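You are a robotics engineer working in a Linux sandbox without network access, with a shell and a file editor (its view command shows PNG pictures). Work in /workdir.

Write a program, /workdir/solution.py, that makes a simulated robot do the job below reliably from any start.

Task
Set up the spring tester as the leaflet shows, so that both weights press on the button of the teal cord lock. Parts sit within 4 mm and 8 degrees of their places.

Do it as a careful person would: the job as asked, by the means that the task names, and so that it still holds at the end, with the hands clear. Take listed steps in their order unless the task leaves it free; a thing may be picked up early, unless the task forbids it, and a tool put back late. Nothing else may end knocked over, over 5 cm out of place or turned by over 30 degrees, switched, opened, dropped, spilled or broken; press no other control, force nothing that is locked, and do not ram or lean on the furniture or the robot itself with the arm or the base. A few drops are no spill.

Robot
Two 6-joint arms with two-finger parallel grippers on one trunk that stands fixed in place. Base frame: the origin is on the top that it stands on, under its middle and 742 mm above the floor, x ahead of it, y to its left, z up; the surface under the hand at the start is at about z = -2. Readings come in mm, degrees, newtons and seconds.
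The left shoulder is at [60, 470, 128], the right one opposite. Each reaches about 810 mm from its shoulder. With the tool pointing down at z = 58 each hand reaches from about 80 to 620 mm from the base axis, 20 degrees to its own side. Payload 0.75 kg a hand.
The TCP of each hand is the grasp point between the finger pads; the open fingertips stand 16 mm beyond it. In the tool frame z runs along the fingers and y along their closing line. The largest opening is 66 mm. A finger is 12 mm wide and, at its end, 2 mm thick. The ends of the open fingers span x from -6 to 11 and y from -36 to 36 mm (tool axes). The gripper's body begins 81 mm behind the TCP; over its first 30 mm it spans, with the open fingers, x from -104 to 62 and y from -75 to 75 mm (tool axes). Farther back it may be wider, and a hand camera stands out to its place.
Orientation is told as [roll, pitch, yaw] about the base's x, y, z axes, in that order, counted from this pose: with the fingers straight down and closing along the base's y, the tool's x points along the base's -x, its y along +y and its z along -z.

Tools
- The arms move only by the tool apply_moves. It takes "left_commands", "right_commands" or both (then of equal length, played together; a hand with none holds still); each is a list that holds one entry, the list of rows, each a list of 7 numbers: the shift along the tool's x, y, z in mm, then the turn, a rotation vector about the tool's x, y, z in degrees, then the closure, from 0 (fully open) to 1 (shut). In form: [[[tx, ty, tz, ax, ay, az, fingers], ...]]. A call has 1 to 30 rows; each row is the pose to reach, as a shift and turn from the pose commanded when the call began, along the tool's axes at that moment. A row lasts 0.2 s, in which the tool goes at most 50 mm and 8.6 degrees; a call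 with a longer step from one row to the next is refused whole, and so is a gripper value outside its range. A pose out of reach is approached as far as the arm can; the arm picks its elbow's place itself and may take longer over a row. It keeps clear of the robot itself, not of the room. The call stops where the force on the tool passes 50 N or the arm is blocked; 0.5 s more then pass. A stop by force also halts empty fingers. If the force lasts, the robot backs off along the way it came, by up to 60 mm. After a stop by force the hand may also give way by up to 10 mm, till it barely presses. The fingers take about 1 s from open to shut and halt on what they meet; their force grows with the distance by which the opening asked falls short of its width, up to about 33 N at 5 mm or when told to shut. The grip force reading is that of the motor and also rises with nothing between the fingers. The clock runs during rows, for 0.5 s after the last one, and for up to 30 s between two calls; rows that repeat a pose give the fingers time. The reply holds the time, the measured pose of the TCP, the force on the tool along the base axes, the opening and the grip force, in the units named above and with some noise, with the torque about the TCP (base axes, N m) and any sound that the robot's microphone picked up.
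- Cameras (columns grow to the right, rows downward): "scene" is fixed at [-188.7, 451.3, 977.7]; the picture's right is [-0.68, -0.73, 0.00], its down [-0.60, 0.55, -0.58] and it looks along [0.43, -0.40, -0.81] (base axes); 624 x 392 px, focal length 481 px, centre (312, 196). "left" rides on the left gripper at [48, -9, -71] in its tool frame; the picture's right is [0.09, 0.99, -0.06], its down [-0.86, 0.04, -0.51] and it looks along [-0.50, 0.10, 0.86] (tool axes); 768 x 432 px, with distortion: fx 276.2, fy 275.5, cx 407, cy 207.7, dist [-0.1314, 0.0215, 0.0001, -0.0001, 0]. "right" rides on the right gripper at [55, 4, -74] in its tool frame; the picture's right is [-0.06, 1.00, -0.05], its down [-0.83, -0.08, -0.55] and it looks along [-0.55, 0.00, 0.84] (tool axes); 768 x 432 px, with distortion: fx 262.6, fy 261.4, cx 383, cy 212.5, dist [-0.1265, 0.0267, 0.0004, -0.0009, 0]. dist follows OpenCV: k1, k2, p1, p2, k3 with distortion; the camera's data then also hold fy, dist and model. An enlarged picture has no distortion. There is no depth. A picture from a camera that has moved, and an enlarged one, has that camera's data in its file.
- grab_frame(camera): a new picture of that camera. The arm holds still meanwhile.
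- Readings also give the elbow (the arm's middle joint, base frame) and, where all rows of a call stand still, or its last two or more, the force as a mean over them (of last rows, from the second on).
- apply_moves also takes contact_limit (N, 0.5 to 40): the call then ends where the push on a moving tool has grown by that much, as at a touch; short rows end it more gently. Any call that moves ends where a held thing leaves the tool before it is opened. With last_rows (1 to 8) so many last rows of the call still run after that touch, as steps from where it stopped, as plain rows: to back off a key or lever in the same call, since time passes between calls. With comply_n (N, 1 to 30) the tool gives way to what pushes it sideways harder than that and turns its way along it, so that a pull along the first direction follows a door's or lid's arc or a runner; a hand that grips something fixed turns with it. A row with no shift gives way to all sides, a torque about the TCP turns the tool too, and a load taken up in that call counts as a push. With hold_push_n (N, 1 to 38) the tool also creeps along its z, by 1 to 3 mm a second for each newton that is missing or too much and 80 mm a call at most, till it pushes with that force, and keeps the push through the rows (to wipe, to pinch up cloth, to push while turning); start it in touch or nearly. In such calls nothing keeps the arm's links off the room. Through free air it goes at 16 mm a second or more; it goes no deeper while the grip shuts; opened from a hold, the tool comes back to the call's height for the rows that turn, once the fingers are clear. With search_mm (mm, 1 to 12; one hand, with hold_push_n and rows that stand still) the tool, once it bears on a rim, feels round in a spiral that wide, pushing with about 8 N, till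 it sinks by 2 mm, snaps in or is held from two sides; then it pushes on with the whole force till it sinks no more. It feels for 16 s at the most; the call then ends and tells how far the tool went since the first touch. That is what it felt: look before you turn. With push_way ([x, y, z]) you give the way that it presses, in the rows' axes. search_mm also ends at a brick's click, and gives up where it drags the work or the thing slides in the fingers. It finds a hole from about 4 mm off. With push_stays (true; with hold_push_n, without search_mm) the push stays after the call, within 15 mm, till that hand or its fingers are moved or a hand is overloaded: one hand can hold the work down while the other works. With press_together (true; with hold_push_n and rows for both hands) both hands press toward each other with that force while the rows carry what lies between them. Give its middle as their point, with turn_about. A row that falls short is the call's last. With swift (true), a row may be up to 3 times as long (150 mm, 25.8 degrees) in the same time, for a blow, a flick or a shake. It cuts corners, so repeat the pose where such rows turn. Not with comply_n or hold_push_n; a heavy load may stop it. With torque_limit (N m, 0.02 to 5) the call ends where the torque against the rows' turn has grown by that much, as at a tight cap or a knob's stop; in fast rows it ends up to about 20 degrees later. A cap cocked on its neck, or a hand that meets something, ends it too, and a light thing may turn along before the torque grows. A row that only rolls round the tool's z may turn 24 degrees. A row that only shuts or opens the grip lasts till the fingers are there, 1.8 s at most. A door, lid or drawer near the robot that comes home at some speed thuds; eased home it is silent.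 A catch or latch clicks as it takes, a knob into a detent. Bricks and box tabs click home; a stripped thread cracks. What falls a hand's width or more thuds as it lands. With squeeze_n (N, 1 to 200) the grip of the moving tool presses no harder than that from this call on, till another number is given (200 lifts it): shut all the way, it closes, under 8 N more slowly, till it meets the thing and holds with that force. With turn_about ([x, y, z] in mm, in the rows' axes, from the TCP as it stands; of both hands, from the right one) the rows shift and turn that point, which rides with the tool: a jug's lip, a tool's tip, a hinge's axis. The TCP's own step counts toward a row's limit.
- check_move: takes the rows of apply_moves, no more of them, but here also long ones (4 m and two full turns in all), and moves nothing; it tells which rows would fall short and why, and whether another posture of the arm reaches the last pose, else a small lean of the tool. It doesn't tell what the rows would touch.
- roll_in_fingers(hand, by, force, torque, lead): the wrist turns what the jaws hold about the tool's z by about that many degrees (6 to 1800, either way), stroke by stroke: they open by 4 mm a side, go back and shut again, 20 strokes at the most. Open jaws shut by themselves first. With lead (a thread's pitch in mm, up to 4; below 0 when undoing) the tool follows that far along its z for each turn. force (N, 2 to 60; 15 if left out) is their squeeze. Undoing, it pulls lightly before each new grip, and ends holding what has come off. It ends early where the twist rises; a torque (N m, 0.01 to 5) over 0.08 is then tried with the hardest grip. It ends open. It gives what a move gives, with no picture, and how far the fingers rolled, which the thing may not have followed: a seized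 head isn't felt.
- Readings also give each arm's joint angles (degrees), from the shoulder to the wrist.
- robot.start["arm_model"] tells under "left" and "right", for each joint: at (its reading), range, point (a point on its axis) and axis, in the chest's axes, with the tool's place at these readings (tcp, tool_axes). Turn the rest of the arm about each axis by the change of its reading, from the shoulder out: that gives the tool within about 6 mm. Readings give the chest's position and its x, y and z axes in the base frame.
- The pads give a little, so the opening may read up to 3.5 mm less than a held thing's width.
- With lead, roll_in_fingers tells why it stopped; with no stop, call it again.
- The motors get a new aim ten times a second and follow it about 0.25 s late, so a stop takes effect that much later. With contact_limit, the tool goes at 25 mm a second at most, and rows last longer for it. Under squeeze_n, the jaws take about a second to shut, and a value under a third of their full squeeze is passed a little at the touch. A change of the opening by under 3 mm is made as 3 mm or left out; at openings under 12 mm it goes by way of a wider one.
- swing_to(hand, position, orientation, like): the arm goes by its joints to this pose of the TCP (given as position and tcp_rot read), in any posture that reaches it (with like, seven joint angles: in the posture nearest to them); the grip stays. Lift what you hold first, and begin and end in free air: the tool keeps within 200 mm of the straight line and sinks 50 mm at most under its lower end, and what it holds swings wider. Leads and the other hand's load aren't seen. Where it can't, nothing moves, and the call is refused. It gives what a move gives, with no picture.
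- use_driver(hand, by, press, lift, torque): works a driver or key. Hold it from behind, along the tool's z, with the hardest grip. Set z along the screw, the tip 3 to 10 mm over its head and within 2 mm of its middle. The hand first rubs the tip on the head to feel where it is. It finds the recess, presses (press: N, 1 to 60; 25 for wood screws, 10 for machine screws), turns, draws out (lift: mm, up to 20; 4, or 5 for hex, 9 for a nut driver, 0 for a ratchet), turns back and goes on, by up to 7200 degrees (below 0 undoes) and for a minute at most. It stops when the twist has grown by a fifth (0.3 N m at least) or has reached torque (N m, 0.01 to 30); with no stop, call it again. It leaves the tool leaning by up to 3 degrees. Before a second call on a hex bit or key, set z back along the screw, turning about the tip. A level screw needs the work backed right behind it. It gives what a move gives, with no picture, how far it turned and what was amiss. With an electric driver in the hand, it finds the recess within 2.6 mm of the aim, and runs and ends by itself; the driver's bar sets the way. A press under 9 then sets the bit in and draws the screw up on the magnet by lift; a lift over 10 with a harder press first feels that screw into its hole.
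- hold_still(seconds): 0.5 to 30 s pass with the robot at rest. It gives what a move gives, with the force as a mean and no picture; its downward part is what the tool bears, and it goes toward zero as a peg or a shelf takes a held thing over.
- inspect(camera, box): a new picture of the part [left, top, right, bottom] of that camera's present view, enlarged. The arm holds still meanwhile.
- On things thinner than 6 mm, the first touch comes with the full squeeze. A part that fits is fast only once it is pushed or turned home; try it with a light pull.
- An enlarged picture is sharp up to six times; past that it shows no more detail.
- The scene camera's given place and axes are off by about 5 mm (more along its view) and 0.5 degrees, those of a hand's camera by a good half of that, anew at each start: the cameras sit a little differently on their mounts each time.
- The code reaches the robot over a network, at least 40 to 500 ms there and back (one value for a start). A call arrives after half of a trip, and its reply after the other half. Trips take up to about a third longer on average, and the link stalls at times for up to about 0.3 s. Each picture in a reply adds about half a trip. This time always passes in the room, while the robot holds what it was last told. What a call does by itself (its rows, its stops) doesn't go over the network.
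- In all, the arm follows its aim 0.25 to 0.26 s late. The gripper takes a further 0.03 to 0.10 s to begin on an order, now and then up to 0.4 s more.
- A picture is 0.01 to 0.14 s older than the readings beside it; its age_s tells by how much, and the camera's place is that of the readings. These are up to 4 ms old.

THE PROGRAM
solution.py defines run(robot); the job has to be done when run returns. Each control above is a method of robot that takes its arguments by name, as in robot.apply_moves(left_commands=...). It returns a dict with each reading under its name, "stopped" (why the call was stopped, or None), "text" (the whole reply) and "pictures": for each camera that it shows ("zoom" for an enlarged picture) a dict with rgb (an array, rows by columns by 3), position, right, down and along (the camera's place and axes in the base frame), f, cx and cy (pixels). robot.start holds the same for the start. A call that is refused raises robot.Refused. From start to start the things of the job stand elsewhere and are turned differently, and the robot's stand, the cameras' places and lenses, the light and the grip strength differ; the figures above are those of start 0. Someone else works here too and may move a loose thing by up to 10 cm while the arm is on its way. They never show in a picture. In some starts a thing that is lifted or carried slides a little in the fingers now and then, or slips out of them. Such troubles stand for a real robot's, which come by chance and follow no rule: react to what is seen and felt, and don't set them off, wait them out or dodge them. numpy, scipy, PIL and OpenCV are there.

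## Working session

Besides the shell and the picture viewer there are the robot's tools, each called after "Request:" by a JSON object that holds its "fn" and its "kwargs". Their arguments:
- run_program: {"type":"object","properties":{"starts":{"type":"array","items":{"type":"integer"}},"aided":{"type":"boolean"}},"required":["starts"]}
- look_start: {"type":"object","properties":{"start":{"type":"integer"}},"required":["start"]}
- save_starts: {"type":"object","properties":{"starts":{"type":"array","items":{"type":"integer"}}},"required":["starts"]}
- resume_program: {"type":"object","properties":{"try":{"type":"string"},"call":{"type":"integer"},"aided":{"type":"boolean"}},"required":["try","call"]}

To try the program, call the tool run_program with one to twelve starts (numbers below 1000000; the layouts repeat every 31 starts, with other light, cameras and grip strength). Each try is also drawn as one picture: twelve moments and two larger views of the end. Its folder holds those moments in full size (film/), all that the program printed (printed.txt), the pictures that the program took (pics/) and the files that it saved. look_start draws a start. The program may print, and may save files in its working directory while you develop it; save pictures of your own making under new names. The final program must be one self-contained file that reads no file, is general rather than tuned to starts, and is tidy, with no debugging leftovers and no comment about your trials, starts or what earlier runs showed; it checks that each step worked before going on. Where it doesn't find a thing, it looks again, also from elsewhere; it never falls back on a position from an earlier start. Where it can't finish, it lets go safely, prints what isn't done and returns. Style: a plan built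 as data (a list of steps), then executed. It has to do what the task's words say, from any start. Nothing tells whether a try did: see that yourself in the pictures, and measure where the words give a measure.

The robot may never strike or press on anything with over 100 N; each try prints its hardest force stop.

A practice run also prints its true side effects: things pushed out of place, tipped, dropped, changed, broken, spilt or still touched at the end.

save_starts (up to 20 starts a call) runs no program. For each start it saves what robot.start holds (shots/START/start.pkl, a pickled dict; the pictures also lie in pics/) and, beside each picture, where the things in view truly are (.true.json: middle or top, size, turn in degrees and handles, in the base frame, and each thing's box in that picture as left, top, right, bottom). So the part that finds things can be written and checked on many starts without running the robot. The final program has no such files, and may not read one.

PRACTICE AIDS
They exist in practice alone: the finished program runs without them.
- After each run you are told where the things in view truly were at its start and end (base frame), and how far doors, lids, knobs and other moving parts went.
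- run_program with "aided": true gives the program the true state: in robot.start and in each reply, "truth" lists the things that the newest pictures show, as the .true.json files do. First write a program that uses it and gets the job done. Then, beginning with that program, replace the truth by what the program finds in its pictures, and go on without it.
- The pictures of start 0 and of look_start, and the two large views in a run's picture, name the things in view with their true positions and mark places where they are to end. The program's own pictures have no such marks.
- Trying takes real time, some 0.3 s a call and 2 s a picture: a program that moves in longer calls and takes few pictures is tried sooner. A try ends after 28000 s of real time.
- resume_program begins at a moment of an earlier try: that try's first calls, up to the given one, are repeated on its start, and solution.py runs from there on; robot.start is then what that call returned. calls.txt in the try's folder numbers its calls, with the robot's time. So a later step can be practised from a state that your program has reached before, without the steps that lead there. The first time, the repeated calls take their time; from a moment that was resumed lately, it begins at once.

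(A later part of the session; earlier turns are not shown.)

```bash
cd /workdir && cat src/f_job.py
```

```text
# ---------------------------------------------------------------- the job

# How far a thing may be from where it is expected: three shifts and three turns.
UNCALIBRATED = (12, 12, 12, 3, 3, 6)
SPOTTED = (6, 6, 4, 1, 1, 8)
KNOWN = (3, 3, 3, 0.6, 0.6, 3)
JUST_SEEN = (1, 1, 0.5, 0.1, 0.1, 0.5)
SEATED = (1.5, 1.5, 3, 2, 2, 2)
IN_FINGERS = (2.5, 0.7, 2.5, 1, 4, 1)
# How far an arm may be from its readings: six joint angles, then the camera's shifts and turns.
ARM_DOUBT = np.array([1.5, 0.5, 0.5, 4, 1.5, 1.7, 2.5, 2.5, 2.5, 0.25, 0.25, 0.25])
SURE = 0.4  # the least score of a true sighting


def score_of(sighting):
    return sighting.score


class Job:
    def __init__(self, robot):
        self.robot = robot
        self.arms = [Arm(robot, "left"), Arm(robot, "right")]
        self.world = World(self.arms)
        self.arm = self.arms[0]  # the one at work; the other waits at its side
        self.held, self.grip, self.width = None, None, 0.0  # the thing in the fingers, its pose in the tool, its width

    # ---- moving

    def hand(self):
        """Balls that fill the working hand and what it holds."""
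        if self.held is None:
            return hand_balls(self.arm.opening)
        points = carry(self.grip, self.held.shape.edges(100 * X, 12)[0])
        return np.vstack([hand_balls(self.width), np.insert(points, 3, 3.0, axis=1)])

    def go(self, tool):
        self.arm.glide(self.world.route(self.arm, tool, self.hand(), self.held))
        if norm((self.arm.tool() - tool)[:3, 3]) > 15:
            raise Trouble(f"the {self.arm.side} arm fell short of its goal")

    def rise(self, height):
        start = self.arm.tool()
        self.arm.follow(np.array([self.arm.raised(self.arm.q, start[2, 3] + up)
                                  for up in height * np.linspace(0, 1, int(height / 6) + 3)[1:] ** 1.5]))

    def park(self):
        self.go(frame(TOOL_DOWN, (320, 0.9 * self.arm.shoulder[1], 330)))

    def use(self, arm):
        if arm is not self.arm:
            self.park()
            self.arm = arm

    def park_both(self):
        for arm in sorted(self.arms, key=lambda arm: -arm.tool()[2, 3]):
            self.arm = arm
            self.park()

    # ---- looking

    def look(self, shape=None, pose=None, margin=12):
        """A picture from the working hand: enlarged round a shape, or whole."""
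        arm, points = self.arm, None
        if shape is not None:
            points = (carry(pose, shape.corners)[:, None] + box(*[(-margin, margin)] * 2, [0])).reshape(-1, 3)
        picture = self.robot.inspect(camera=arm.side, box=arm.window(points))["pictures"]["zoom"]
        arm.q = arm.angles(camera_pose(picture) @ inverse(arm.told_mount))
        if self.held:
            self.held.pose = arm.tool() @ self.grip
        view = View(picture, arm.tool() @ arm.mount, (finger_shape(arm.opening), arm.tool()), arm.green)
        if shape is None:
            arm.green = view.find_green()
        return view

    def sight(self, thing, doubt):
        """Measures a thing where it is expected, and tells whether it is there."""
        sighting = self.look(thing.shape, thing.pose).locate(
            thing.kind, thing.pose, shift(thing.middle()), doubt, self.world.solids(thing))
        if sighting.score > SURE:
            self.world.note(thing, sighting)
        return sighting.score > SURE

    def suspects(self, view, kind):
        """For each place in a whole picture where a thing of a kind may be, the poses that it may have there."""
        world = self.world
        if kind is POST and world.rack.score:
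            for pose in world.rack.pose @ shift(RACK_HOLES):
                if view.shows(carry(pose, [20 * Z, 60 * Z])).all():
                    yield [(pose, 1.0)]
        usual = carry(kind.lying(kind.rests[0], 0, 0 * Z), kind.shape.middle)[2]
        for place, yaw in itertools.islice(view.patches(kind, world.table + min(1.6 * usual, 41)), 4):
            lift = world.top_at(place, kind) - world.table
            place = place + world.table * Z + lift * (view.camera[:3, 3] - place) / view.camera[2, 3]
            yield [(kind.lying(rest, yaw + more, place), 0.82 if number else 1.0) for number, rest in enumerate(kind.rests)
                   for more in ((0, 180) if kind is BASE or abs(turn(rest)[0, 2]) > 0.1 else (0, 90) if kind is RACK else (0,))]

    def examine(self, kind, guesses, doubt):
        """The best fit among the guesses at one place, in an enlarged picture."""
        view = self.look(kind.shape, guesses[0][0], 20)
        others = self.world.solids(*[thing for thing in self.world.things if thing.kind is kind and thing.seat is None])
        sightings = []
        for pose, likelihood in guesses:
            sighting = view.locate(kind, pose, shift(carry(pose, kind.shape.middle)), doubt, others)
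            if sighting.score > 0.2:
                sighting = view.locate(kind, sighting.pose, shift(carry(sighting.pose, kind.shape.middle)), doubt, others)
            sightings.append(sighting._replace(score=sighting.score * likelihood * min(1, sighting.share / 0.55)))
        return max(sightings, key=score_of)

    def scan(self, view):
        """Looks in a whole picture for the things that are missing."""
        world = self.world
        for kind in dict.fromkeys(thing.kind for thing in world.things if not thing.score):
            sightings = []
            for guesses in self.suspects(view, kind):
                place = carry(guesses[0][0], kind.shape.middle)
                if not any(thing.score and not thing.shape.lines and norm((thing.middle() - place)[:2]) < 1.3 * thing.kind.size + 3
                           for thing in world.things):
                    sightings.append(self.examine(kind, guesses, SPOTTED))
            for sighting in sorted(sightings, key=score_of, reverse=True):
                alike = [thing for thing in world.things if thing.kind is kind]
                missing = [thing for thing in alike if not thing.score]
                if missing and sighting.score > SURE + 0.08 and not any(
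                        thing.score and norm(thing.middle() - carry(sighting.pose, kind.shape.middle)) < 12 for thing in alike):
                    world.note(missing[0], sighting)

    def sweep(self, arms, near=None):
        """Yields whole pictures, each of where most is still unseen, and the share that has never been seen."""
        world = self.world
        places = box(range(40, 560, 20), range(-480, 450, 20), [world.table])
        places = places[TRUNK.gap(places) > 10]
        need = np.ones(len(places)) if near is None else 0.003 + np.exp(-(norm((places - near)[:, :2], axis=1) / 110) ** 2)
        fresh = np.ones(len(places), bool)
        aims = box(range(100, 500, 75), range(-350, 351, 100), [world.table])
        choices = []
        for arm in arms:
            tools, costs = world.vantages(arm, aims, 370, self.hand(), self.held)
            cameras = tools @ arm.mount
            rays = places - cameras[:, None, :3, 3]
            right, down, along = np.moveaxis(rays @ cameras[:, :3, :3], 2, 0)
            tip, lens = carry(inverse(arm.mount), PINCH), arm.lens
            sees = ((abs(right) < 0.8 * lens["cx"] / lens["f"] * along) & (down > -0.78 * lens["cy"] / lens["f"] * along)
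                    & (down < (tip[1] / tip[2] - 0.1) * along) & (unit(rays)[..., 2] < -0.76))
            choices.append((arm, tools, costs, sees))
        for _ in range(24):
            gains = [sees @ need / (4 + costs + 0.005 * abs(arm.solve(tools) - arm.q).sum(1) + 3 * (arm is not self.arm))
                     for arm, tools, costs, sees in choices]
            which = np.argmax([gain.max() for gain in gains])
            (arm, tools, costs, sees), best = choices[which], gains[which].argmax()
            self.use(arm)
            if not self.held and arm.opening < WIDEST - 5:
                arm.fingers(WIDEST)
            self.go(tools[best])
            need[sees[best]] *= 0.1
            fresh &= ~sees[best]
            costs += 4 * (norm((tools - tools[best])[:, :3, 3], axis=1) < 60)
            yield self.look(), fresh.mean()

    def seek(self, thing):
        """Searches for a thing, first round where it was last seen."""
        for lost in self.world.things:
            if lost is thing or (thing.kind is POST and lost.kind in (POST, RACK) and lost.seat is None):
                lost.score = 0.0
        for view, _ in self.sweep([self.arm] if self.held else self.arms, None if thing.pose is None else thing.middle()):
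            self.scan(view)
            if thing.score:
                return
        raise Trouble(f"the {thing.kind.name} is nowhere to be seen")

    def spot_base(self, view):
        sightings = [self.examine(BASE, guesses, UNCALIBRATED) for guesses in self.suspects(view, BASE)]
        return max((sighting for sighting in sightings if sighting.score > 0.55), key=score_of, default=None)

    def calibrate(self):
        """Learns the joints' and cameras' errors and the table's height by viewing the base from many sides."""
        world, records = self.world, []
        sighting = next(filter(None, (self.spot_base(view) for view, _ in self.sweep(self.arms, 200 * X))), None)
        if sighting is None:
            raise Trouble("the base is nowhere to be seen")
        world.note(world.base, sighting)

        def adopt(values):
            for arm, errors in zip(self.arms, values[:24].reshape(2, 12) * ARM_DOUBT):
                arm.offsets, arm.mount = errors[:6], arm.told_mount @ nudge(errors[6:])
            world.base.pose = frame(turn(values[27] * Z), values[24:27])

        def misfit(values):
            adopt(values)
            return np.concatenate([values[:24], [values[26] / 10]] + [
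                weight @ as_six(inverse(world.base.pose @ pivot) @ arm.tool(q) @ arm.mount @ seen @ pivot)
                for arm, q, seen, pivot, weight in records])

        values = np.concatenate([np.zeros(24), sighting.pose[:3, 3], [heading(sighting.pose[:3, 0])]])
        for arm in sorted(self.arms, key=lambda arm: arm is not self.arm):
            self.use(arm)
            visited = []
            for distance in (320, 260, 230, 230, 230, 230, 230, 230):
                tools, costs = world.vantages(arm, world.base.middle(), distance, self.hand())
                novelty = np.min([norm((arm.solve(tools) - q) * (1, 1, 1, 1, 1, 0.4), axis=1) for q in visited] or [0], 0)
                self.go(tools[np.argmax(novelty / 25 - costs)])
                visited.append(arm.q)
                sighting = self.spot_base(self.look())
                if sighting:
                    pivot = inverse(sighting.pose) @ shift(carry(sighting.pose, BASE.shape.middle))
                    weight = np.linalg.cholesky(inverse(inverse(sighting.certainty) + np.diag([0.16] * 3 + [0.06] * 3))).T
                    records.append((arm, arm.q, inverse(arm.tool() @ arm.mount) @ sighting.pose, pivot, weight))
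                    values = least_squares(misfit, values, loss="soft_l1", f_scale=2.0, ftol=1e-4).x
                    adopt(values)
                    world.table = values[26]
            errors = norm(misfit(values)[25:].reshape(-1, 6), axis=1)
            if sum(error < 6 for error, record in zip(errors, records) if record[0] is arm) < 6:
                raise Trouble(f"the {arm.side} hand's views of the base disagree")

    def survey(self):
        """Finds all the parts and the obstacles."""
        for view, unseen in self.sweep(self.arms):
            self.scan(view)
            self.world.map_table(view)
            if unseen < 0.04 and all(thing.score for thing in self.world.things):
                break
        self.world.map_obstacles()

    # ---- handling

    def hover(self, thing, tool):
        """The pose straight above a grasp from which the fingertips are clear of the thing."""
        return shift((carry(thing.pose, thing.shape.corners)[:, 2].max() - carry(tool, PINCH)[2] + 22) * Z) @ tool

    def approach(self, thing, seat, depth):
        """Brings a hand over a thing, looking and planning again until the plan holds from close by."""
        world, looked = self.world, False
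        for _ in range(7):
            if not thing.score:
                self.seek(thing)
            move = world.plan(thing, world.base.pose @ seat, depth + 15)
            above = self.hover(thing, move.tool)
            if looked and move.arm is self.arm and abs(as_six(inverse(self.arm.tool()) @ above)).max() < 9:
                return move
            self.use(move.arm)
            if abs(self.arm.opening - move.width - SPARE) > 3:
                self.arm.fingers(move.width + SPARE)
            self.go(above)
            looked = self.sight(thing, KNOWN)
            if not looked:
                thing.score = 0.0
            for other in world.things:
                if looked and other is not thing and other.score and other.seat is None and other.shape.gap(
                        carry(inverse(other.pose) @ move.tool, PINCH)) < move.width / 2 + 25:
                    self.sight(other, KNOWN)
        raise Trouble(f"the {thing.kind.name} is not where it is seen from afar")

    def take(self, thing, move):
        arm, above = self.arm, self.hover(thing, move.tool)
        arm.settle(above, within=1.2)
        arm.line(move.tool, step=6)
        arm.settle(move.tool, within=0.7)
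        arm.fingers(move.width - 2, rows=5)
        arm.fingers(0)
        self.held, self.grip, self.width = thing, inverse(arm.tool()) @ thing.pose, move.width
        self.check_grip()
        arm.load = thing.kind.weight
        self.rise(above[2, 3] - move.tool[2, 3])
        self.measure_grip()

    def check_grip(self):
        if not -4 < self.arm.opening - self.width < 1.5:
            raise Trouble(f"the fingers do not hold the {self.held.kind.name}")

    def measure_grip(self):
        """Sees how the held thing sits in the fingers now."""
        self.check_grip()
        thing = self.held
        view = self.look(thing.shape, self.arm.tool() @ self.grip)
        pivot = self.arm.tool() @ shift(PINCH)
        sighting = max((view.locate(thing.kind, pivot @ frame(turn(tip * Y)) @ inverse(pivot) @ thing.pose, pivot, IN_FINGERS,
                                    self.world.solids(thing)) for tip in (0, -8, 8)), key=score_of)
        if sighting.score < 0.75 * SURE:
            raise Trouble(f"the {thing.kind.name} can't be made out in the fingers")
        thing.pose, self.grip = sighting.pose, inverse(self.arm.tool()) @ sighting.pose

    def tool_for(self, goal, rise):
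        """Among the like poses of the held thing at a goal, the one that suits the arm best."""
        poses = goal @ np.array(self.held.kind.spins)
        tools = poses @ inverse(self.grip)
        costs = self.world.access(self.arm, tools, self.width, self.held, rise) + 0.001 * abs(self.arm.solve(tools) - self.arm.q).sum(1)
        return poses[costs.argmin()], costs.min()

    def release(self):
        """Lets the held thing down to rest, opens the fingers and draws them up clear of it."""
        arm, thing = self.arm, self.held
        thing.pose, self.held, arm.load = arm.tool() @ self.grip, None, 0.0
        arm.fingers(self.width + SPARE, rows=4)
        self.rise((self.hover(thing, arm.tool()) - arm.tool())[2, 3])

    def press_home(self, tool):
        self.arm.load = 0.0
        self.arm.follow(self.arm.solve(shift(np.outer([0, -1, -1.5, -1.5], Z)) @ tool), press=[0, 0.5, 1.5, 2])

    def put_down(self, goal):
        pose, _ = self.tool_for(goal, 30)
        self.go(shift(30 * Z) @ pose @ inverse(self.grip))
        self.measure_grip()
        tool = pose @ inverse(self.grip)
        self.arm.line(shift(4 * Z) @ tool, step=6)
        self.arm.settle(shift(4 * Z) @ tool)
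        self.arm.line(tool, step=1.5)
        self.press_home(tool)
        self.release()

    def insert(self, seat, depth):
        """Lines the held thing up over its seat by eye and lowers it in."""
        arm, thing, world = self.arm, self.held, self.world
        base = world.base
        for _ in range(3):
            pose, cost = self.tool_for(base.pose @ seat, depth + 15)
            if not np.isfinite(cost):
                self.set_aside()
                raise Trouble(f"the {thing.kind.name} can't reach its seat as it is held")
            tool, before = pose @ inverse(self.grip), base.pose
            aside = -25 * unit(tool[:3, 0] * (1, 1, 0)) * (thing.kind is WEIGHT)  # or it hides the rod
            self.go(shift((depth + 15) * Z + aside) @ tool)
            if not self.sight(base, KNOWN):
                self.seek(base)
            elif norm((base.pose - before)[:3, 3]) < 10:
                break
        else:
            raise Trouble("the base is not where it is seen from afar")
        seat, lean = inverse(before) @ pose, 0 * Z
        if thing.kind is WEIGHT:
            rod = next(other for other in world.things if other.kind is ROD)
            if self.sight(rod, SEATED):
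                rod.seat = inverse(base.pose) @ rod.pose
            lean = carry(rod.seat, rod.shape.height * Z) * (1, 1, 0)

        def tool_at(height):
            return base.pose @ shift(height * Z + lean * min(1, 0.5 + 0.5 * height / depth)) @ seat @ inverse(self.grip)

        self.measure_grip()
        arm.line(tool_at(depth + 15), step=8)
        arm.line(tool_at(depth + 3), step=4)
        self.sight(base, JUST_SEEN)
        self.measure_grip()
        arm.settle(tool_at(depth + 2), 0.5, carry(self.grip, box((-42, 42) if thing.kind is BRIDGE else [0], [0], [0])), 8)
        for height in (*np.arange(depth - 6, 4, -12.0), 0.0):
            arm.line(tool_at(height), step=1.5 if height > depth - 12 else 3)
            if (arm.tool() - tool_at(height))[2, 3] > 3:
                arm.line(tool_at(depth + 6), step=4)
                raise Trouble(f"the {thing.kind.name} caught on the rim")
        self.press_home(tool_at(0))
        self.release()
        self.rise(max(tool_at(depth + 10)[2, 3] - arm.tool()[2, 3], 1))

    def is_seated(self, thing, seat):
        """Whether the thing is seen at its seat. The button's travel lets the upper parts sit higher."""
        base = self.world.base
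        self.sight(base, JUST_SEEN)
        if not self.sight(thing, SEATED):
            return False
        error = inverse(base.pose @ seat) @ thing.pose
        off = carry(error, thing.shape.middle) - thing.shape.middle
        return norm(off[:2]) < 3 and abs(off[2]) < (6 if thing.kind in (ROD, WEIGHT) else 2.5) and abs(error[2, 2]) > 0.995

    def fit(self, kind, place, depth):
        """Fetches a part, lowers it by `depth` into its place on the base, and checks that it sits there."""
        world, seat = self.world, shift(place)
        loose = [thing for thing in world.things if thing.kind is kind and thing.seat is None]
        thing = self.held or max(loose, key=score_of)
        for _ in range(4):
            if self.held is None:
                move = self.approach(thing, seat, depth)
                self.take(thing, move)
                if move.goal is not None:
                    self.put_down(move.goal)
        if self.held is None:
            raise Trouble(f"the {kind.name} can't be brought to its seat")
        self.insert(seat, depth)
        if not self.is_seated(thing, seat):
            raise Trouble(f"the {kind.name} is not seen in its seat")
        thing.seat = inverse(world.base.pose) @ thing.pose if kind is ROD else seat

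    def set_aside(self):
        """Lays the held thing down on a clear stretch of the table."""
        options = [self.tool_for(pose, 30) for pose in self.world.free_poses(self.held)]
        pose, cost = min(options, key=lambda option: option[1], default=(None, np.inf))
        if not np.isfinite(cost):
            raise Trouble(f"there is no room to lay the {self.held.kind.name} down")
        self.put_down(pose)

    def recover(self):
        """Draws the hand up, and opens it if it has lost what it held."""
        if self.held and not -4 < self.arm.opening - self.width < 1.5:
            self.held.pose, self.held.score = self.arm.tool() @ self.grip, 0.0
            self.held, self.arm.load = None, 0.0
            self.arm.fingers(min(max(self.arm.opening, self.width) + SPARE, WIDEST))
        if self.arm.tool()[2, 3] < 220:
            self.rise(40)


Step = namedtuple("Step", "name action details", defaults=[()])
PLAN = [
    Step("raise both hands", Job.park_both),
    Step("measure the arms against the base", Job.calibrate),
    Step("find the parts", Job.survey),
    Step("nest into the base's pocket", Job.fit, (NEST, (0, 0, 12), 6)),
    Step("cord lock into the nest, button up", Job.fit, (LOCK, (0, 0, 20), 8)),
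    Step("first post into the base", Job.fit, (POST, (-42, 0, 8.5), 9.5)),
    Step("second post into the base", Job.fit, (POST, (42, 0, 8.5), 9.5)),
    Step("bridge onto the posts", Job.fit, (BRIDGE, (0, 0, 58), 9.5)),
    Step("push rod through the bridge", Job.fit, (ROD, (0, 0, 44), 28)),
    Step("first weight onto the rod", Job.fit, (WEIGHT, (0, 0, 83), 52)),
    Step("second weight onto the rod", Job.fit, (WEIGHT, (0, 0, 100), 35)),
    Step("take both hands away", Job.park_both),
]


def attempt(job, step, tries=5):
    for number in range(tries):
        try:
            if number:
                job.recover()
            step.action(job, *step.details)
            return True
        except (Trouble, job.robot.Refused) as trouble:
            print(f"{step.name}: {trouble}")
    return False


def run(robot):
    job = Job(robot)
    for number, step in enumerate(PLAN):
        if not attempt(job, step):
            if job.held:
                attempt(job, Step("lay the part down", Job.set_aside), 2)
            attempt(job, PLAN[-1], 2)
            print("Not done: " + "; ".join(step.name for step in PLAN[number:]))
            return
    print("The spring tester is set up.")
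```

```bash
cd /workdir && cat dev/debug_tail.py; cat tools/log.sh; cat tools/fits.py; cat dev/lib.py; cat tools/ed.py
```

```text
# ======== dev only
import pickle,time,traceback
np.set_printoptions(suppress=True,precision=2,linewidth=200)
DBG=open('debug.txt','w');REC=[];JOB=[]
def dbg(*a):
    print(*a,file=DBG,flush=True)
def _wrap(cls,name,after=None,before=None):
    f=getattr(cls,name)
    def g(self,*a,**k):
        if before:before(self,*a,**k)
        r=f(self,*a,**k)
        if after:after(self,r,*a,**k)
        return r
    setattr(cls,name,g)
KINDS={k.shape:k for k in(BASE,RACK,BRIDGE,WEIGHT,ROD,NEST,POST,LOCK)}
TN={'base':'tester base','rack':'tester rack','bridge':'guide bridge','weight':'ring weight','push rod':'push rod','nest':'brass nest','post':'tester post','cord lock':'cord lock'}
class _Robot:
    def __init__(s,r): s.r=r;s.n=0;s.truth=None
    def __getattr__(s,k):
        f=getattr(s.r,k)
        if k in('start','Refused'):return f
        def g(**a):
            s.n+=1;r=f(**a);s.last=r
            if k=='inspect':s.truth=r.get('truth')
            if r['stopped'] or 'ound' in r['text']:dbg('   !!',s.n,r['stopped'],[l for l in r['text'].split('\n') if 'ound' in l])
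            return r
        return g
def _look(job,view,*a,**k):
    p=dict(job.robot.last['pictures']['zoom']);p.pop('rgb')
    view.rec=dict(n=job.robot.n,pic=p,camera=view.camera,tool=job.arm.tool(),opening=job.arm.opening,side=job.arm.side,q=job.arm.q,fits=[],truth=job.robot.truth,table=job.world.table,wide=not a,green=view.green);REC.append(view.rec)
def _locate(view,s,shape,pose,pivot,doubt,blockers=()):
    view.rec['fits'].append(dict(kind=shape.name,start=pose,pivot=pivot,doubt=doubt,pose=s.pose,score=s.score,blockers=[(KINDS[b].name,p) for b,p in blockers if b in KINDS]))
def terr(kind,pose):
    m=carry(pose,kind.shape.middle) if kind is not LOCK else carry(pose,8*Z)
    c=[m-x['centre'] for x in JOB[0].robot.truth or () if x['name']==TN[kind.name]]
    return 'at '+str(m.round(1))+' z'+str(pose[:3,2])+(' err '+str(min(c,key=norm).round(1)) if c else '')
def _sight(job,r,thing,doubt,*a,**k):
    f=max(REC[-1]['fits'],key=lambda f:f['score']);P=f['pivot']
    dbg('   sight',job.robot.n,thing.kind.name,r,round(f['score'],2),as_six(inverse(P)@f['pose']@inverse(f['start'])@P),terr(thing.kind,f['pose']))
_wrap(Job,'look',_look);_wrap(View,'locate',_locate);_wrap(Job,'sight',_sight)
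_wrap(Job,'examine',lambda j,s,kind,*a:dbg('   examine',j.robot.n,kind.name,round(s.score,2),terr(kind,s.pose)))
_wrap(Job,'measure_grip',lambda j,r,*a,**k:dbg('   grip',j.robot.n,[round(float(f['score']),2) for f in REC[-1]['fits']],as_six(shift(-PINCH)@j.grip@inverse(j._g)@shift(PINCH)),j.arm.opening,terr(j.held.kind,j.held.pose)),lambda j,*a,**k:setattr(j,'_g',j.grip))
_wrap(Job,'go',lambda j,r,T:dbg('  go',j.robot.n,j.arm.side,T[:3,3].round(),j.arm.q.round(),'off',(j.arm.tool()-T)[:3,3].round(1)))
_wrap(Arm,'settle',lambda a,r,T,*x,**k:dbg('   settle',a.robot.n-a._n,(a.tool()-T)[:3,3],turn_vector(a.tool()@inverse(T))),lambda a,*x,**k:setattr(a,'_n',a.robot.n))
_wrap(Arm,'line',lambda a,r,T,*x,**k:dbg('   line',a.robot.n,(a.tool()-T)[:3,3],a.reply[a.side+'_ft_force']))
_wrap(Job,'press_home',lambda j,r,T,*a:dbg('   home',j.robot.n,(j.arm.tool()-T)[:3,3],j.arm.reply[j.arm.side+'_ft_force']))
_wrap(World,'plan',lambda w,m,t,*a:dbg('  plan',t.kind.name,m.arm.side,round(m.cost,1),'lean',np.degrees(np.arcsin(-m.tool[2,0])).round(),m.arm.solve(m.tool).round(),None if m.goal is None else (m.goal[:3,3],m.goal[:3,2]),round(time.process_time()-w._t,1),'s'),lambda w,*a:setattr(w,'_t',time.process_time()))
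_wrap(Job,'seek',None,lambda j,t:dbg('  SEEK',t.kind.name))
_wrap(Job,'__init__',lambda j,*a:JOB.append(j))
_ti=Trouble.__init__
def _tinit(s,*a): dbg('  TROUBLE',JOB[0].robot.n,*a);_ti(s,*a)
Trouble.__init__=_tinit
_attempt=attempt
def attempt(job,step,*a):
    dbg('STEP',step.name,'call',job.robot.n,'t',job.arm.reply['time_s'],'cpu',round(time.process_time()))
    if STOP and step.name.startswith(STOP):raise SystemExit
    r=_attempt(job,step,*a)
    if step.action.__name__=='calibrate':
        for a in job.arms:dbg('  CAL',a.side,a.offsets,as_six(inverse(a.told_mount)@a.mount))
        dbg('  CAL base',as_six(job.world.base.pose))
    if step.action.__name__=='survey':
        dbg('  LEAFLETS',[as_six(p).round() for p in job.world.leaflets])
        w=job.world;SURVEY.update(things=[(t.kind.name,t.pose,t.score) for t in w.things],seen=w.seen.copy(),bare=w.bare.copy(),room=w.room.astype('f2'),leaflets=w.leaflets,table=w.table)
    return r
SURVEY={}
_run=run
def run(robot):
    try:_run(_Robot(robot))
    except SystemExit:pass
    finally:
        j=JOB[0];dbg('END call',j.robot.n,'t',j.arm.reply['time_s'],'cpu',round(time.process_time()))
        pickle.dump(dict(rec=REC,survey=SURVEY,cal=[(a.offsets,a.mount) for a in j.arms],start=dict(robot.start)),open('log.pkl','wb'))
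#!/bin/bash
# log.sh RUN [from-step-prefix] [to-step-prefix]
awk -v a="STEP ${2:-nest}" -v b="STEP ${3:-zzz}" 'index($0,a)==1{p=1} index($0,b)==1{p=0} p' /workdir/runs/$1/debug.txt | sed 's/  */ /g; s/\[ /[/g' | cut -c1-170
# fits.py RUN n n n ... ; suffix f for the full picture
exec(open('/workdir/dev/lib.py').read())
ims=[];full=False
for a in sys.argv[1:]:
    if '_' in a:L=load(a);continue
    v,r=view_of(L,int(a.rstrip('f')))
    f=max(r['fits'],key=lambda f:f['score']) if r['fits'] else None
    if f is None or a.endswith('f'):
        full=True;im=(255*(v.image/255)**.7).astype('u1')
        if f:
            sh=KIND[f['kind']].shape
            for u in v.project(carry(f['pose'],v.outline(sh,f['pose'],blockers_of(f))[0])):cv2.circle(im,tuple(np.round(u*16).astype(int).tolist()),8,(255,0,255),-1,cv2.LINE_AA,4)
        cv2.putText(im,a,(3,14),0,.5,(255,255,0),1);ims.append(im)
    else:ims.append(crop(v,KIND[f['kind']].shape,f['pose'],300,f"{a} {f['kind']} {f['score']:.2f} f{v.focal:.0f}",blockers_of(f)))
sv('/workdir/v/a.png',ims,min(len(ims),2 if full else 5),.8 if full and len(ims)>2 else 1)
import glob,pickle,json,sys,time
for _f in sorted(glob.glob('/workdir/src/*.py')): exec(compile(open(_f).read(),_f,'exec'))
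np.set_printoptions(suppress=True,precision=2,linewidth=200)
from PIL import Image
def sv(name,ims,cols=1,scale=1):
    h=max(i.shape[0] for i in ims);w=max(i.shape[1] for i in ims)
    M=np.zeros((h*((len(ims)+cols-1)//cols),w*cols,3),np.uint8)
    for k,i in enumerate(ims):M[k//cols*h:k//cols*h+i.shape[0],k%cols*w:k%cols*w+i.shape[1]]=i
    if scale!=1:M=cv2.resize(M,None,fx=scale,fy=scale,interpolation=cv2.INTER_AREA)
    Image.fromarray(M).save(name)
def crop(v,shape,pose,size=400,txt='',blockers=(),gamma=.65,dots=True):
    c=v.project(carry(pose,shape.corners));m=(c.min(0)+c.max(0))/2;h=min((c.max(0)-c.min(0)).max()*.58+3,450)
    k=size/2/h;M=np.array([[k,0,size/2-k*m[0]],[0,k,size/2-k*m[1]]])
    im=cv2.warpAffine((255*(v.image/255)**gamma).astype('u1'),M,(size,size),flags=cv2.INTER_CUBIC)
    if dots:
        p,n,_=v.outline(shape,pose,blockers)
        for u in (v.project(carry(pose,p))-m)*k+size/2: cv2.circle(im,tuple(np.round(u*16).astype(int).tolist()),10,(255,0,255),-1,cv2.LINE_AA,4)
    cv2.putText(im,txt,(3,14),0,.45,(255,255,0),1,cv2.LINE_AA)
    return im
KIND={k.name:k for k in(BASE,RACK,BRIDGE,WEIGHT,ROD,NEST,POST,LOCK)}
SH={'tester base':BASE,'brass nest':NEST,'cord lock':LOCK,'tester post':POST,'guide bridge':BRIDGE,'push rod':ROD,'ring weight':WEIGHT,'tester rack':RACK}
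SH={k:v.shape for k,v in SH.items()}
def true_pose(x,truth=()):
    sh=SH[x['name']]
    if x['name']=='cord lock':
        b=[t for t in truth if t['name']=='teal lock button']
        ax=-unit(np.array(b[0]['axis'])) if b else -turn(Z*x['yaw'])[:,0]
        return frame(swing(Z,ax),np.array(x['centre'])-8*ax)
    return frame(turn(Z*x['yaw']),np.array(x['centre'])-sh.middle[2]*Z)
def level(shape,pose): return shift(carry(pose,shape.middle))

def load(run):
    d=glob.glob(f'/workdir/runs/{run}')[0];L=pickle.load(open(d+'/log.pkl','rb'));L['dir']=d;L['by']={r['n']:r for r in L['rec']}
    F=sorted(glob.glob(d+'/pics/*_zoom.png'),key=lambda f:int(f.split('/')[-1].split('_')[0]))
    if len(F)!=len(L['rec']):print('pictures',len(F),len(L['rec']))
    for r,f in zip(L['rec'],F):r['file']=f
    return L
def view_of(L,n):
    r=L['by'][n];p=dict(r['pic']);p['rgb']=np.array(Image.open(r['file']).convert('RGB'))
    return View(p,r['camera'],(finger_shape(r['opening']),r['tool']),r.get('green',np.array([-.13,-.1,5.2]))),r
def blockers_of(f): return [(TRUNK,np.eye(4))]+[(KIND[k].shape,p) for k,p in f['blockers']]
def ed(f,*pairs):
    f='/workdir/'+f;s=open(f).read()
    for a,b in zip(pairs[::2],pairs[1::2]):
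        assert s.count(a)==1,(s.count(a),a)
        s=s.replace(a,b)
    open(f,'w').write(s)
```

```bash
cd /workdir && ls runs; tools/log.sh 012_start2; python3 tools/fits.py 012_start2 161 183 191 195 199
```

```text
001_start0
003_start1
004_start1
005_start1
005_start13
005_start8
006_start1
006_start3
007_start1
008_start1
010_start0
010_start10
010_start2
010_start3
010_start4
010_start5
010_start6
010_start7
010_start9
011_start2
012_start2
STEP nest into the base's pocket call 115 t 236.7 cpu 42
 plan nest left 0.9 lean 8.0 [-52. -46. 74. 2. 54. -2.] None 0.3 s
 go 116 right [320. -423. 330.] [11. -93. 75. -3. 110. 14.] off [0.1 1. -0.2]
 go 118 left [383. 82. 49.] [-51. -49. 72. 2. 58. -2.] off [2. 1.9 0.6]
 sight 119 nest True 0.76 [0.86 3.62 5.76 0.41 0.07 0.07] at [383.5 86. 9.5] z[-0.01 0. 1. ] err [2.5 5. 4.5]
 plan nest left 0.6 lean 8.0 [-51. -47. 74. 2. 55. -2.] None 0.3 s
 settle 1 [-0.38 0.23 -0.84] [-0.07 0. 0.16]
 line 121 [0.86 0.29 0.93] [1.2, -0.9, -0.1]
 settle 1 [0.37 0.37 -0.08] [0.03 0.04 0.04]
 grip 126 [0.8, 0.79, 0.8] [0.47 1.03 -0.05 -0.23 0.14 -0.04] 23.0 at [384.4 86.6 36.3] z[-0.01 -0. 1. ] err [2.4 4.6 5.3]
 go 127 left [174. -61. 55.] [-79. -41. 57. 1. 66. 3.] off [-0.2 0.8 0.8]
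 sight 128 base True 0.79 [0.24 0.23 1.13 0.45 -0.51 0.12] at [174.5 -60.4 6.9] z[-0.01 -0.01 1. ] err [4.5 2.6 0.9]
 grip 129 [0.75, 0.74, 0.74] [-0.04 0.01 0.14 -0.06 0.09 0.01] 23.0 at [173.9 -60.3 38.4] z[-0. -0. 1.] err [4.9 1.7 1.4]
 line 130 [1.11 2. 0.3 ] [-1.5, 7.2, -2.0]
 line 131 [1.55 -0.43 -0.32] [2.2, -8.6, -0.5]
 sight 132 base True 0.82 [0.26 0.07 0. 0.02 -0.02 -0. ] at [174.7 -60.3 6.9] z[-0.01 -0.01 1. ] err [4.7 2.7 0.9]
 grip 133 [0.74, 0.73, 0.74] [0.02 0.01 -0.05 -0.07 0.01 0.01] 23.0 at [176. -61.1 26.8] z[-0.01 -0.01 1. ] err [5. 1.9 0.8]
 settle 7 [-0.05 0.38 0.25] [0.04 0.1 0.04]
 line 141 [-0.27 0.41 -0.24] [-2.1, 9.0, -1.8]
 home 142 [0.06 -0.38 -0.17] [1.7, -7.2, 2.6]
 sight 146 base True 0.81 [-0.25 0.59 -0.15 0.06 0.02 -0.01] at [174.5 -59.7 6.7] z[-0.01 -0.01 1. ] err [4.5 3.3 0.7]
 sight 147 nest True 0.71 [-0.26 0.08 0.1 0.48 0.32 0.01] at [174.4 -60.8 17.8] z[-0. -0.01 1. ] err [4.4 2.2 0.8]
STEP cord lock into the nest, button up call 147 t 288.3 cpu 45
 plan cord lock left 6.7 lean 23.0 [-59. -21. 30. -21. 72. 78.] (array([374.2 , 140.2 , 2.05]), array([-0.71, -0.71, 0. ])) 8.0 s
 go 149 left [325. -83. 41.] [-59. -23. 28. -21. 76. 76.] off [0.2 0. 0. ]
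 sight 150 cord lock True 0.77 [1.91 -0.52 4.19 0.13 -0.09 0.56] at [328.3 -82. 3. ] z[-0.58 -0.81 0.01] err [6.3 3. 1. ]
 plan cord lock left 5.6 lean 23.0 [-59. -21. 29. -21. 73. 77.] (array([374.2 , 140.2 , 2.05]), array([-0.71, -0.71, 0. ])) 8.2 s
 settle 1 [0.48 -0.66 1.1 ] [-0.15 -0.36 0.39]
 line 152 [-1.3 0.33 -1.07] [-0.3, -1.2, -0.1]
 settle 5 [-0.2 -0.17 -1.01] [-0.15 0.01 0.16]
 grip 161 [0.78, 0.76, 0.77] [0.43 0.18 -2.19 0.04 1.92 0.08] 10.1 at [328.4 -80.3 27.5] z[-0.59 -0.81 -0.03] err [5.4 3.7 2.5]
 go 162 left [366. 132. 44.] [-39. -50. 79. -25. 66. 113.] off [-1. 0.8 -2.6]
 grip 163 [0.77, 0.76, 0.76] [0.08 -0.02 -0.1 0. 0.1 0.01] 10.1 at [367.4 135. 29.5] z[-0.71 -0.71 -0. ] err [2.4 4. 4.5]
 line 164 [0.99 -1.08 1.24] [-2.5, 1.2, 1.1]
 settle 6 [0.19 -0.61 1.05] [-0.14 -0.04 -0.03]
 line 171 [0.41 -0.72 5.06] [-2.6, 2.9, 7.0]
 home 172 [0.6 -0.81 4.95] [-2.0, 2.4, 10.0]
 plan cord lock left 4.4 lean 60.0 [-71. -32. 68. 53. 88. -128.] None 0.4 s
 go 176 left [358. 122. 44.] [-70. -35. 69. 53. 90. -126.] off [0.5 3.6 -3.7]
 sight 177 cord lock True 0.83 [-2.24 -1.05 -1.64 0.34 -0.33 0.2 ] at [366.9 132.6 5.4] z[-0.7 -0.71 -0. ] err [0.9 3.6 3.4]
 plan cord lock left 3.8 lean 53.0 [-69. -35. 70. 48. 84. -126.] None 0.3 s
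 settle 3 [0.46 0.71 -1.36] [0.2 0.03 -0.09]
 line 181 [0.29 1.29 0.41] [-2.7, 2.7, 1.2]
 settle 6 [0.52 0.81 0.4 ] [-0.03 -0.01 -0.01]
 grip 191 [0.63, 0.62, 0.38] [-0.27 -0.34 -0.3 -0.22 0.17 -0.18] 9.8 at [365.9 132.1 31.4] z[-0.7 -0.71 0. ] err [-0.1 3.1 3.4]
 go 193 left [184. -55. 63.] [-65. -39. 59. -37. 71. -76.] off [-1.8 -0.1 -1.9]
 sight 194 base True 0.89 [0.78 -1.95 0.49 -0.1 -0.2 -0.08] at [175.2 -61.7 7.2] z[-0.01 -0.01 1. ] err [5.2 1.3 1.2]
 grip 195 [0.25, 0.39, 0.27] [-1.29 0.16 2.22 0.03 -1.79 0.02] 9.8 at [172.8 -60.3 44.3] z[-0.04 -0.02 1. ] err [4.8 1.7 -1.7]
 line 196 [-1.63 0.56 -2.45] [1.2, -1.9, 0.2]
 line 197 [-1.08 -1.72 -0.31] [-0.2, -1.9, 0.3]
 sight 198 base True 0.89 [-0.4 0.82 0.19 0.01 0.01 0.08] at [174.8 -60.9 7.4] z[-0.01 -0.01 1. ] err [4.8 2.1 1.4]
 grip 199 [0.27, 0.29, 0.62] [-0.04 -0.03 2.91 0.17 8.42 0.11] 9.8 at [171.4 -65. 34.5] z[0.11 0.07 0.99] err [2.4 0. -3.5]
 settle 5 [-0.13 -0.21 -0.72] [-0.08 -0.06 0.04]
 line 205 [0.18 -0.41 2.49] [-2.3, 2.1, 1.0]
 home 206 [0.09 -0.54 2.42] [-0.7, 2.9, 3.4]
 sight 210 base True 0.9 [-0.24 -0.37 -0.27 0.02 -0.01 -0.04] at [174.6 -61.2 7.1] z[-0.01 -0.01 1. ] err [4.6 1.8 1.1]
 sight 211 cord lock False -0.61 [1.26 0.25 5.18 -0.25 0.03 -0. ] at [175.9 -61.4 34.1] z[-0.01 0. 1. ] err [56.9 19.6 29.1]
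 TROUBLE 211 the cord lock is not seen in its seat
 plan cord lock left 1.1 lean 8.0 [-81. -37. 52. 9. 72. -61.] None 0.5 s
 go 213 left [175. -62. 81.] [-81. -39. 48. 9. 77. -61.] off [1.4 1.9 2.1]
 sight 214 cord lock False -0.6 [0.06 0.05 0.14 0.03 0.03 0.01] at [174.7 -61.6 29. ] z[-0.01 -0. 1. ] err [55.7 19.4 24. ]
 SEEK cord lock
 go 216 left [202. 40. 267.] [-74. -65. 55. 3. 90. -8.] off [-0.5 -0.2 -1. ]
 examine 218 cord lock 0.57 at [123.4 -79.5 7.1] z[-0.01 0. 1. ] err [4.4 1.5 2.1]
 plan cord lock left 1.6 lean -0.0 [-85. -31. 43. 2. 77. 55.] None 0.5 s
 go 220 left [121. -82. 59.] [-85. -32. 40. 2. 82. 55.] off [2.3 1.1 -1.4]
 sight 221 cord lock True 0.65 [0.92 -0.9 -2.15 0.18 0. 0.03] at [124.3 -80.4 5. ] z[-0.01 -0. 1. ] err [5.3 0.6 -0. ]
 sight 222 base True 0.82 [0.47 0.16 -0.53 0.24 0.11 -0.03] at [175.1 -61.1 6.6] z[-0.01 -0.01 1. ] err [5.1 1.9 0.6]
 plan cord lock left 1.3 lean -0.0 [-85. -30. 43. 2. 77. 55.] None 0.4 s
 settle 1 [0.85 -0.35 0.13] [0.13 0.23 0.07]
 line 224 [0.87 -0.49 -0.48] [1.1, -7.1, 0.5]
 settle 2 [-0.12 -0.69 -0.27] [0.19 -0.01 -0.02]
 grip 230 [0.78, 0.77, 0.76] [0.32 -0.36 0.59 0.18 0.31 -0.01] 9.8 at [123.5 -78.5 36.4] z[-0.01 -0.01 1. ] err [5.5 0.5 -0.6]
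 go 231 left [174. -66. 70.] [-79. -34. 42. 2. 82. 18.] off [0.3 -0.3 -0.4]
 sight 232 base True 0.85 [-0.54 0.28 0.33 -0.34 0.09 0.14] at [174.5 -60.8 6.9] z[-0.01 -0.01 1. ] err [4.5 2.2 0.9]
 grip 233 [0.81, 0.81, 0.78] [0.01 -0.01 -0. -0.02 0.21 -0. ] 9.8 at [175.1 -61.7 48.4] z[-0.01 -0.01 1. ] err [4.1 1.3 0.4]
 line 234 [0.54 -0.33 -1.81] [1.1, -4.2, -1.4]
 line 235 [-0.02 -0.26 -0.59] [1.1, -8.0, -0.2]
 sight 236 base True 0.89 [0.66 -1.1 -0.02 -0.07 -0.06 -0.04] at [175.2 -61.9 6.9] z[-0.01 -0. 1. ] err [5.2 1.1 0.9]
 grip 237 [0.77, 0.77, 0.72] [-0.09 0.01 0.26 -0.08 0.15 0. ] 9.8 at [174.6 -62. 36.1] z[-0.01 -0.01 1. ] err [4.6 1. 0.1]
 settle 0 [-0.32 -0.03 0.14] [0.06 0.03 0.25]
 line 238 [-0.99 1.04 -0.76] [0.5, -2.8, -0.6]
 home 239 [-0.98 0.54 -0.96] [-0.4, 0.9, 2.0]
 sight 243 base True 0.86 [-0.67 1.4 0.07 0.04 0.03 0.03] at [174.5 -60.5 7. ] z[-0.01 -0.01 1. ] err [4.5 2.5 1. ]
 sight 244 cord lock True 0.81 [0.3 -0.24 1.31 -0.78 -0.12 -0.01] at [174.3 -61.7 26.3] z[-0.01 0.01 1. ] err [5.3 1.3 1.3]
STEP first post into the base call 244 t 460.5 cpu 71
 plan post left 0.5 lean 8.0 [-41. -85. 122. -2. 44. 22.] None 0.7 s
 go 245 left [279. 274. 102.] [-41. -90. 117. -2. 54. 22.] off [-0.7 -0.5 -1.2]
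 sight 246 post True 0.7 [0.73 0.64 8.06 0.9 -0.13 0.15] at [279.4 275.3 43.3] z[-0.01 -0. 1. ] err [-0.6 3.3 4.3]
 sight 247 rack True 0.86 [1.14 0.1 7.89 0.77 0.37 0.29] at [247.6 238.4 11.4] z[-0. -0.01 1. ] err [-0.4 2.4 3.4]
 plan post left 0.1 lean 8.0 [-42. -86. 121. -1. 47. 21.] None 0.9 s
 settle 4 [0.55 -0.98 0.37] [-0.14 -0.06 -0.03]
 line 252 [2. -1.09 0.89] [2.6, -2.4, -0.9]
 settle 6 [-1.34 0.52 0.09] [0.04 0.28 -0.11]
 grip 262 [0.79, 0.78, 0.78] [0.6 -1.19 0.09 -0.56 -0.04 0.14] 12.9 at [278.4 276.2 85.7] z[-0.02 -0.01 1. ] err [-0.6 3.2 4.7]
 go 264 left [145. -30. 84.] [-81. -50. 66. -1. 66. 17.] off [2.7 0. 0.5]
 sight 265 base True 0.8 [0.63 0.03 -0.33 -0.27 -0.11 -0.11] at [175.2 -60.5 6.6] z[-0.01 -0. 1. ] err [5.2 2.5 0.6]
 grip 266 [0.68, 0.68, 0.68] [-0.01 0.01 0.06 0.13 0.06 -0.02] 12.9 at [148.2 -30.5 60.8] z[-0.01 -0. 1. ] err [4.2 1.5 0.8]
 line 267 [2.04 -0.07 -0.78] [0.3, -1.5, -1.6]
 line 268 [1.58 0.18 0.79] [0.2, -2.0, -0.2]
 sight 269 base True 0.82 [-0.18 0.28 -0.1 -0.01 -0.02 0.05] at [175. -60.2 6.5] z[-0.01 -0. 1. ] err [5. 2.8 0.5]
 grip 270 [0.68, 0.67, 0.67] [-0.02 -0.02 0.06 0.09 0.01 -0.01] 12.9 at [147.4 -30. 48.5] z[-0.01 0. 1. ] err [4.4 2. 0.5]
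 settle 8 [-0.25 -1.05 1.04] [-0.2 0.09 -0.06]
 line 279 [1.16 -4.68 9.75] [0.0, 1.5, 5.1]
 line 280 [-0.14 0.09 -0.06] [-1.5, 4.0, -1.9]
 TROUBLE 280 the post caught on the rim
 go 282 left [145. -30. 83.] [-81. -50. 67. -0. 65. 17.] off [0.1 -1.5 0.9]
 sight 283 base True 0.8 [-0.13 -0.17 0.04 -0.14 0.02 -0.05] at [174.8 -60.4 6.6] z[-0.01 0. 1. ] err [4.8 2.6 0.6]
 grip 284 [0.69, 0.68, 0.69] [0.02 -0.03 -0.1 0.26 -0.05 -0.03] 12.9 at [145.7 -31.4 60.8] z[-0.01 0.01 1. ] err [3.7 1.6 0.8]
 line 285 [1.58 -1.94 1.03] [1.2, -6.0, -0.3]
 line 286 [0.59 -0.79 1.64] [-0.6, 3.6, -2.2]
 sight 287 base True 0.81 [0.09 0.03 0.1 -0. -0.03 0. ] at [174.9 -60.3 6.7] z[-0.01 0. 1. ] err [4.9 2.7 0.7]
 grip 288 [0.68, 0.67, 0.68] [-0.02 -0.01 0.05 0.07 0.06 -0. ] 12.9 at [146. -30.9 49.3] z[-0.01 0.01 1. ] err [4. 2.1 1.3]
 settle 8 [-0.26 -0.08 -0.01] [0.01 0.02 -0.25]
 line 297 [0.28 0.2 0.27] [0.8, -1.4, 0.9]
 home 298 [0.28 -0. 0.27] [-0.2, 0.9, 1.4]
 sight 302 base True 0.85 [-0.12 -0.05 -0.02 0.03 0.01 -0. ] at [174.8 -60.4 6.7] z[-0.01 0. 1. ] err [4.8 2.6 0.7]
 sight 303 post True 0.78 [-0.48 -0.04 0.39 0.58 0.13 0.01] at [145.5 -29.8 35.9] z[-0.01 -0.01 1. ] err [4.5 2.2 0.9]
STEP second post into the base call 303 t 542.9 cpu 76
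 plan post left 0.6 lean 8.0 [-43. -89. 127. -8. 50. 84.] None 0.6 s
 TROUBLE 303 the left arm has no clear way
 plan post left 0.7 lean 8.0 [-43. -89. 127. -8. 50. 84.] None 0.6 s
 TROUBLE 304 the left arm has no clear way
 plan post left 0.7 lean 8.0 [-43. -89. 127. -8. 50. 84.] None 0.6 s
 TROUBLE 305 the left arm has no clear way
 plan post left 0.7 lean 8.0 [-43. -89. 127. -8. 50. 84.] None 0.6 s
 TROUBLE 306 the left arm has no clear way
 plan post left 0.8 lean 8.0 [-43. -89. 127. -8. 50. 84.] None 0.6 s
 TROUBLE 307 the left arm has no clear way
STEP take both hands away call 307 t 557.1 cpu 81
 go 308 right [320. -423. 330.] [11. -93. 75. -3. 109. 13.] off [0.9 0. -0.6]
 go 309 left [320. 423. 330.] [-11. -93. 75. 1. 107. -6.] off [-0.6 -0.2 -0.5]
END call 309 t 565.1 cpu 81Traceback (most recent call last):
  File "/workdir/tools/fits.py", line 6, in <module>
    v,r=view_of(L,int(a.rstrip('f')))
        ~~~~~~~^^^^^^^^^^^^^^^^^^^^^^
  File "<string>", line 39, in view_of
KeyError: 183
```

View /workdir/v/a.png

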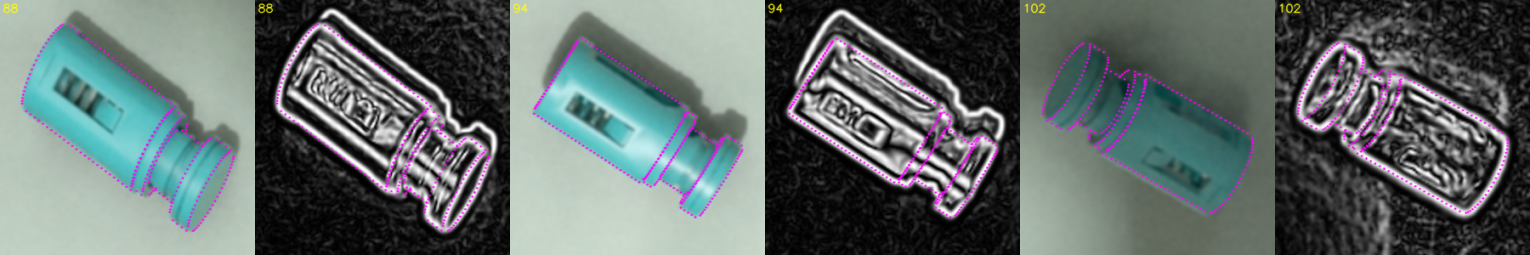

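View /workdir/start0/pics/000_scene.png

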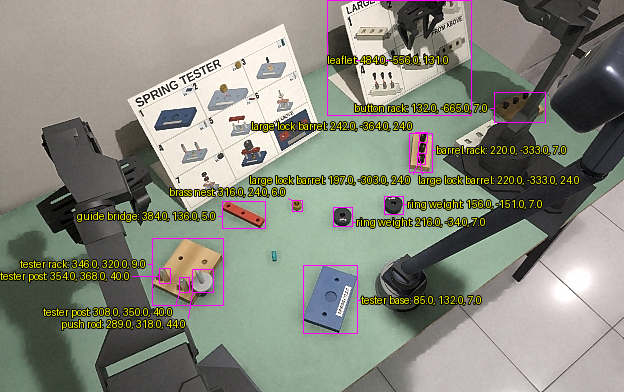

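```bash
cd /workdir && python3 tools/fits.py 012_start2 191f 195f 199f 211f
```

```text
(no output)
```

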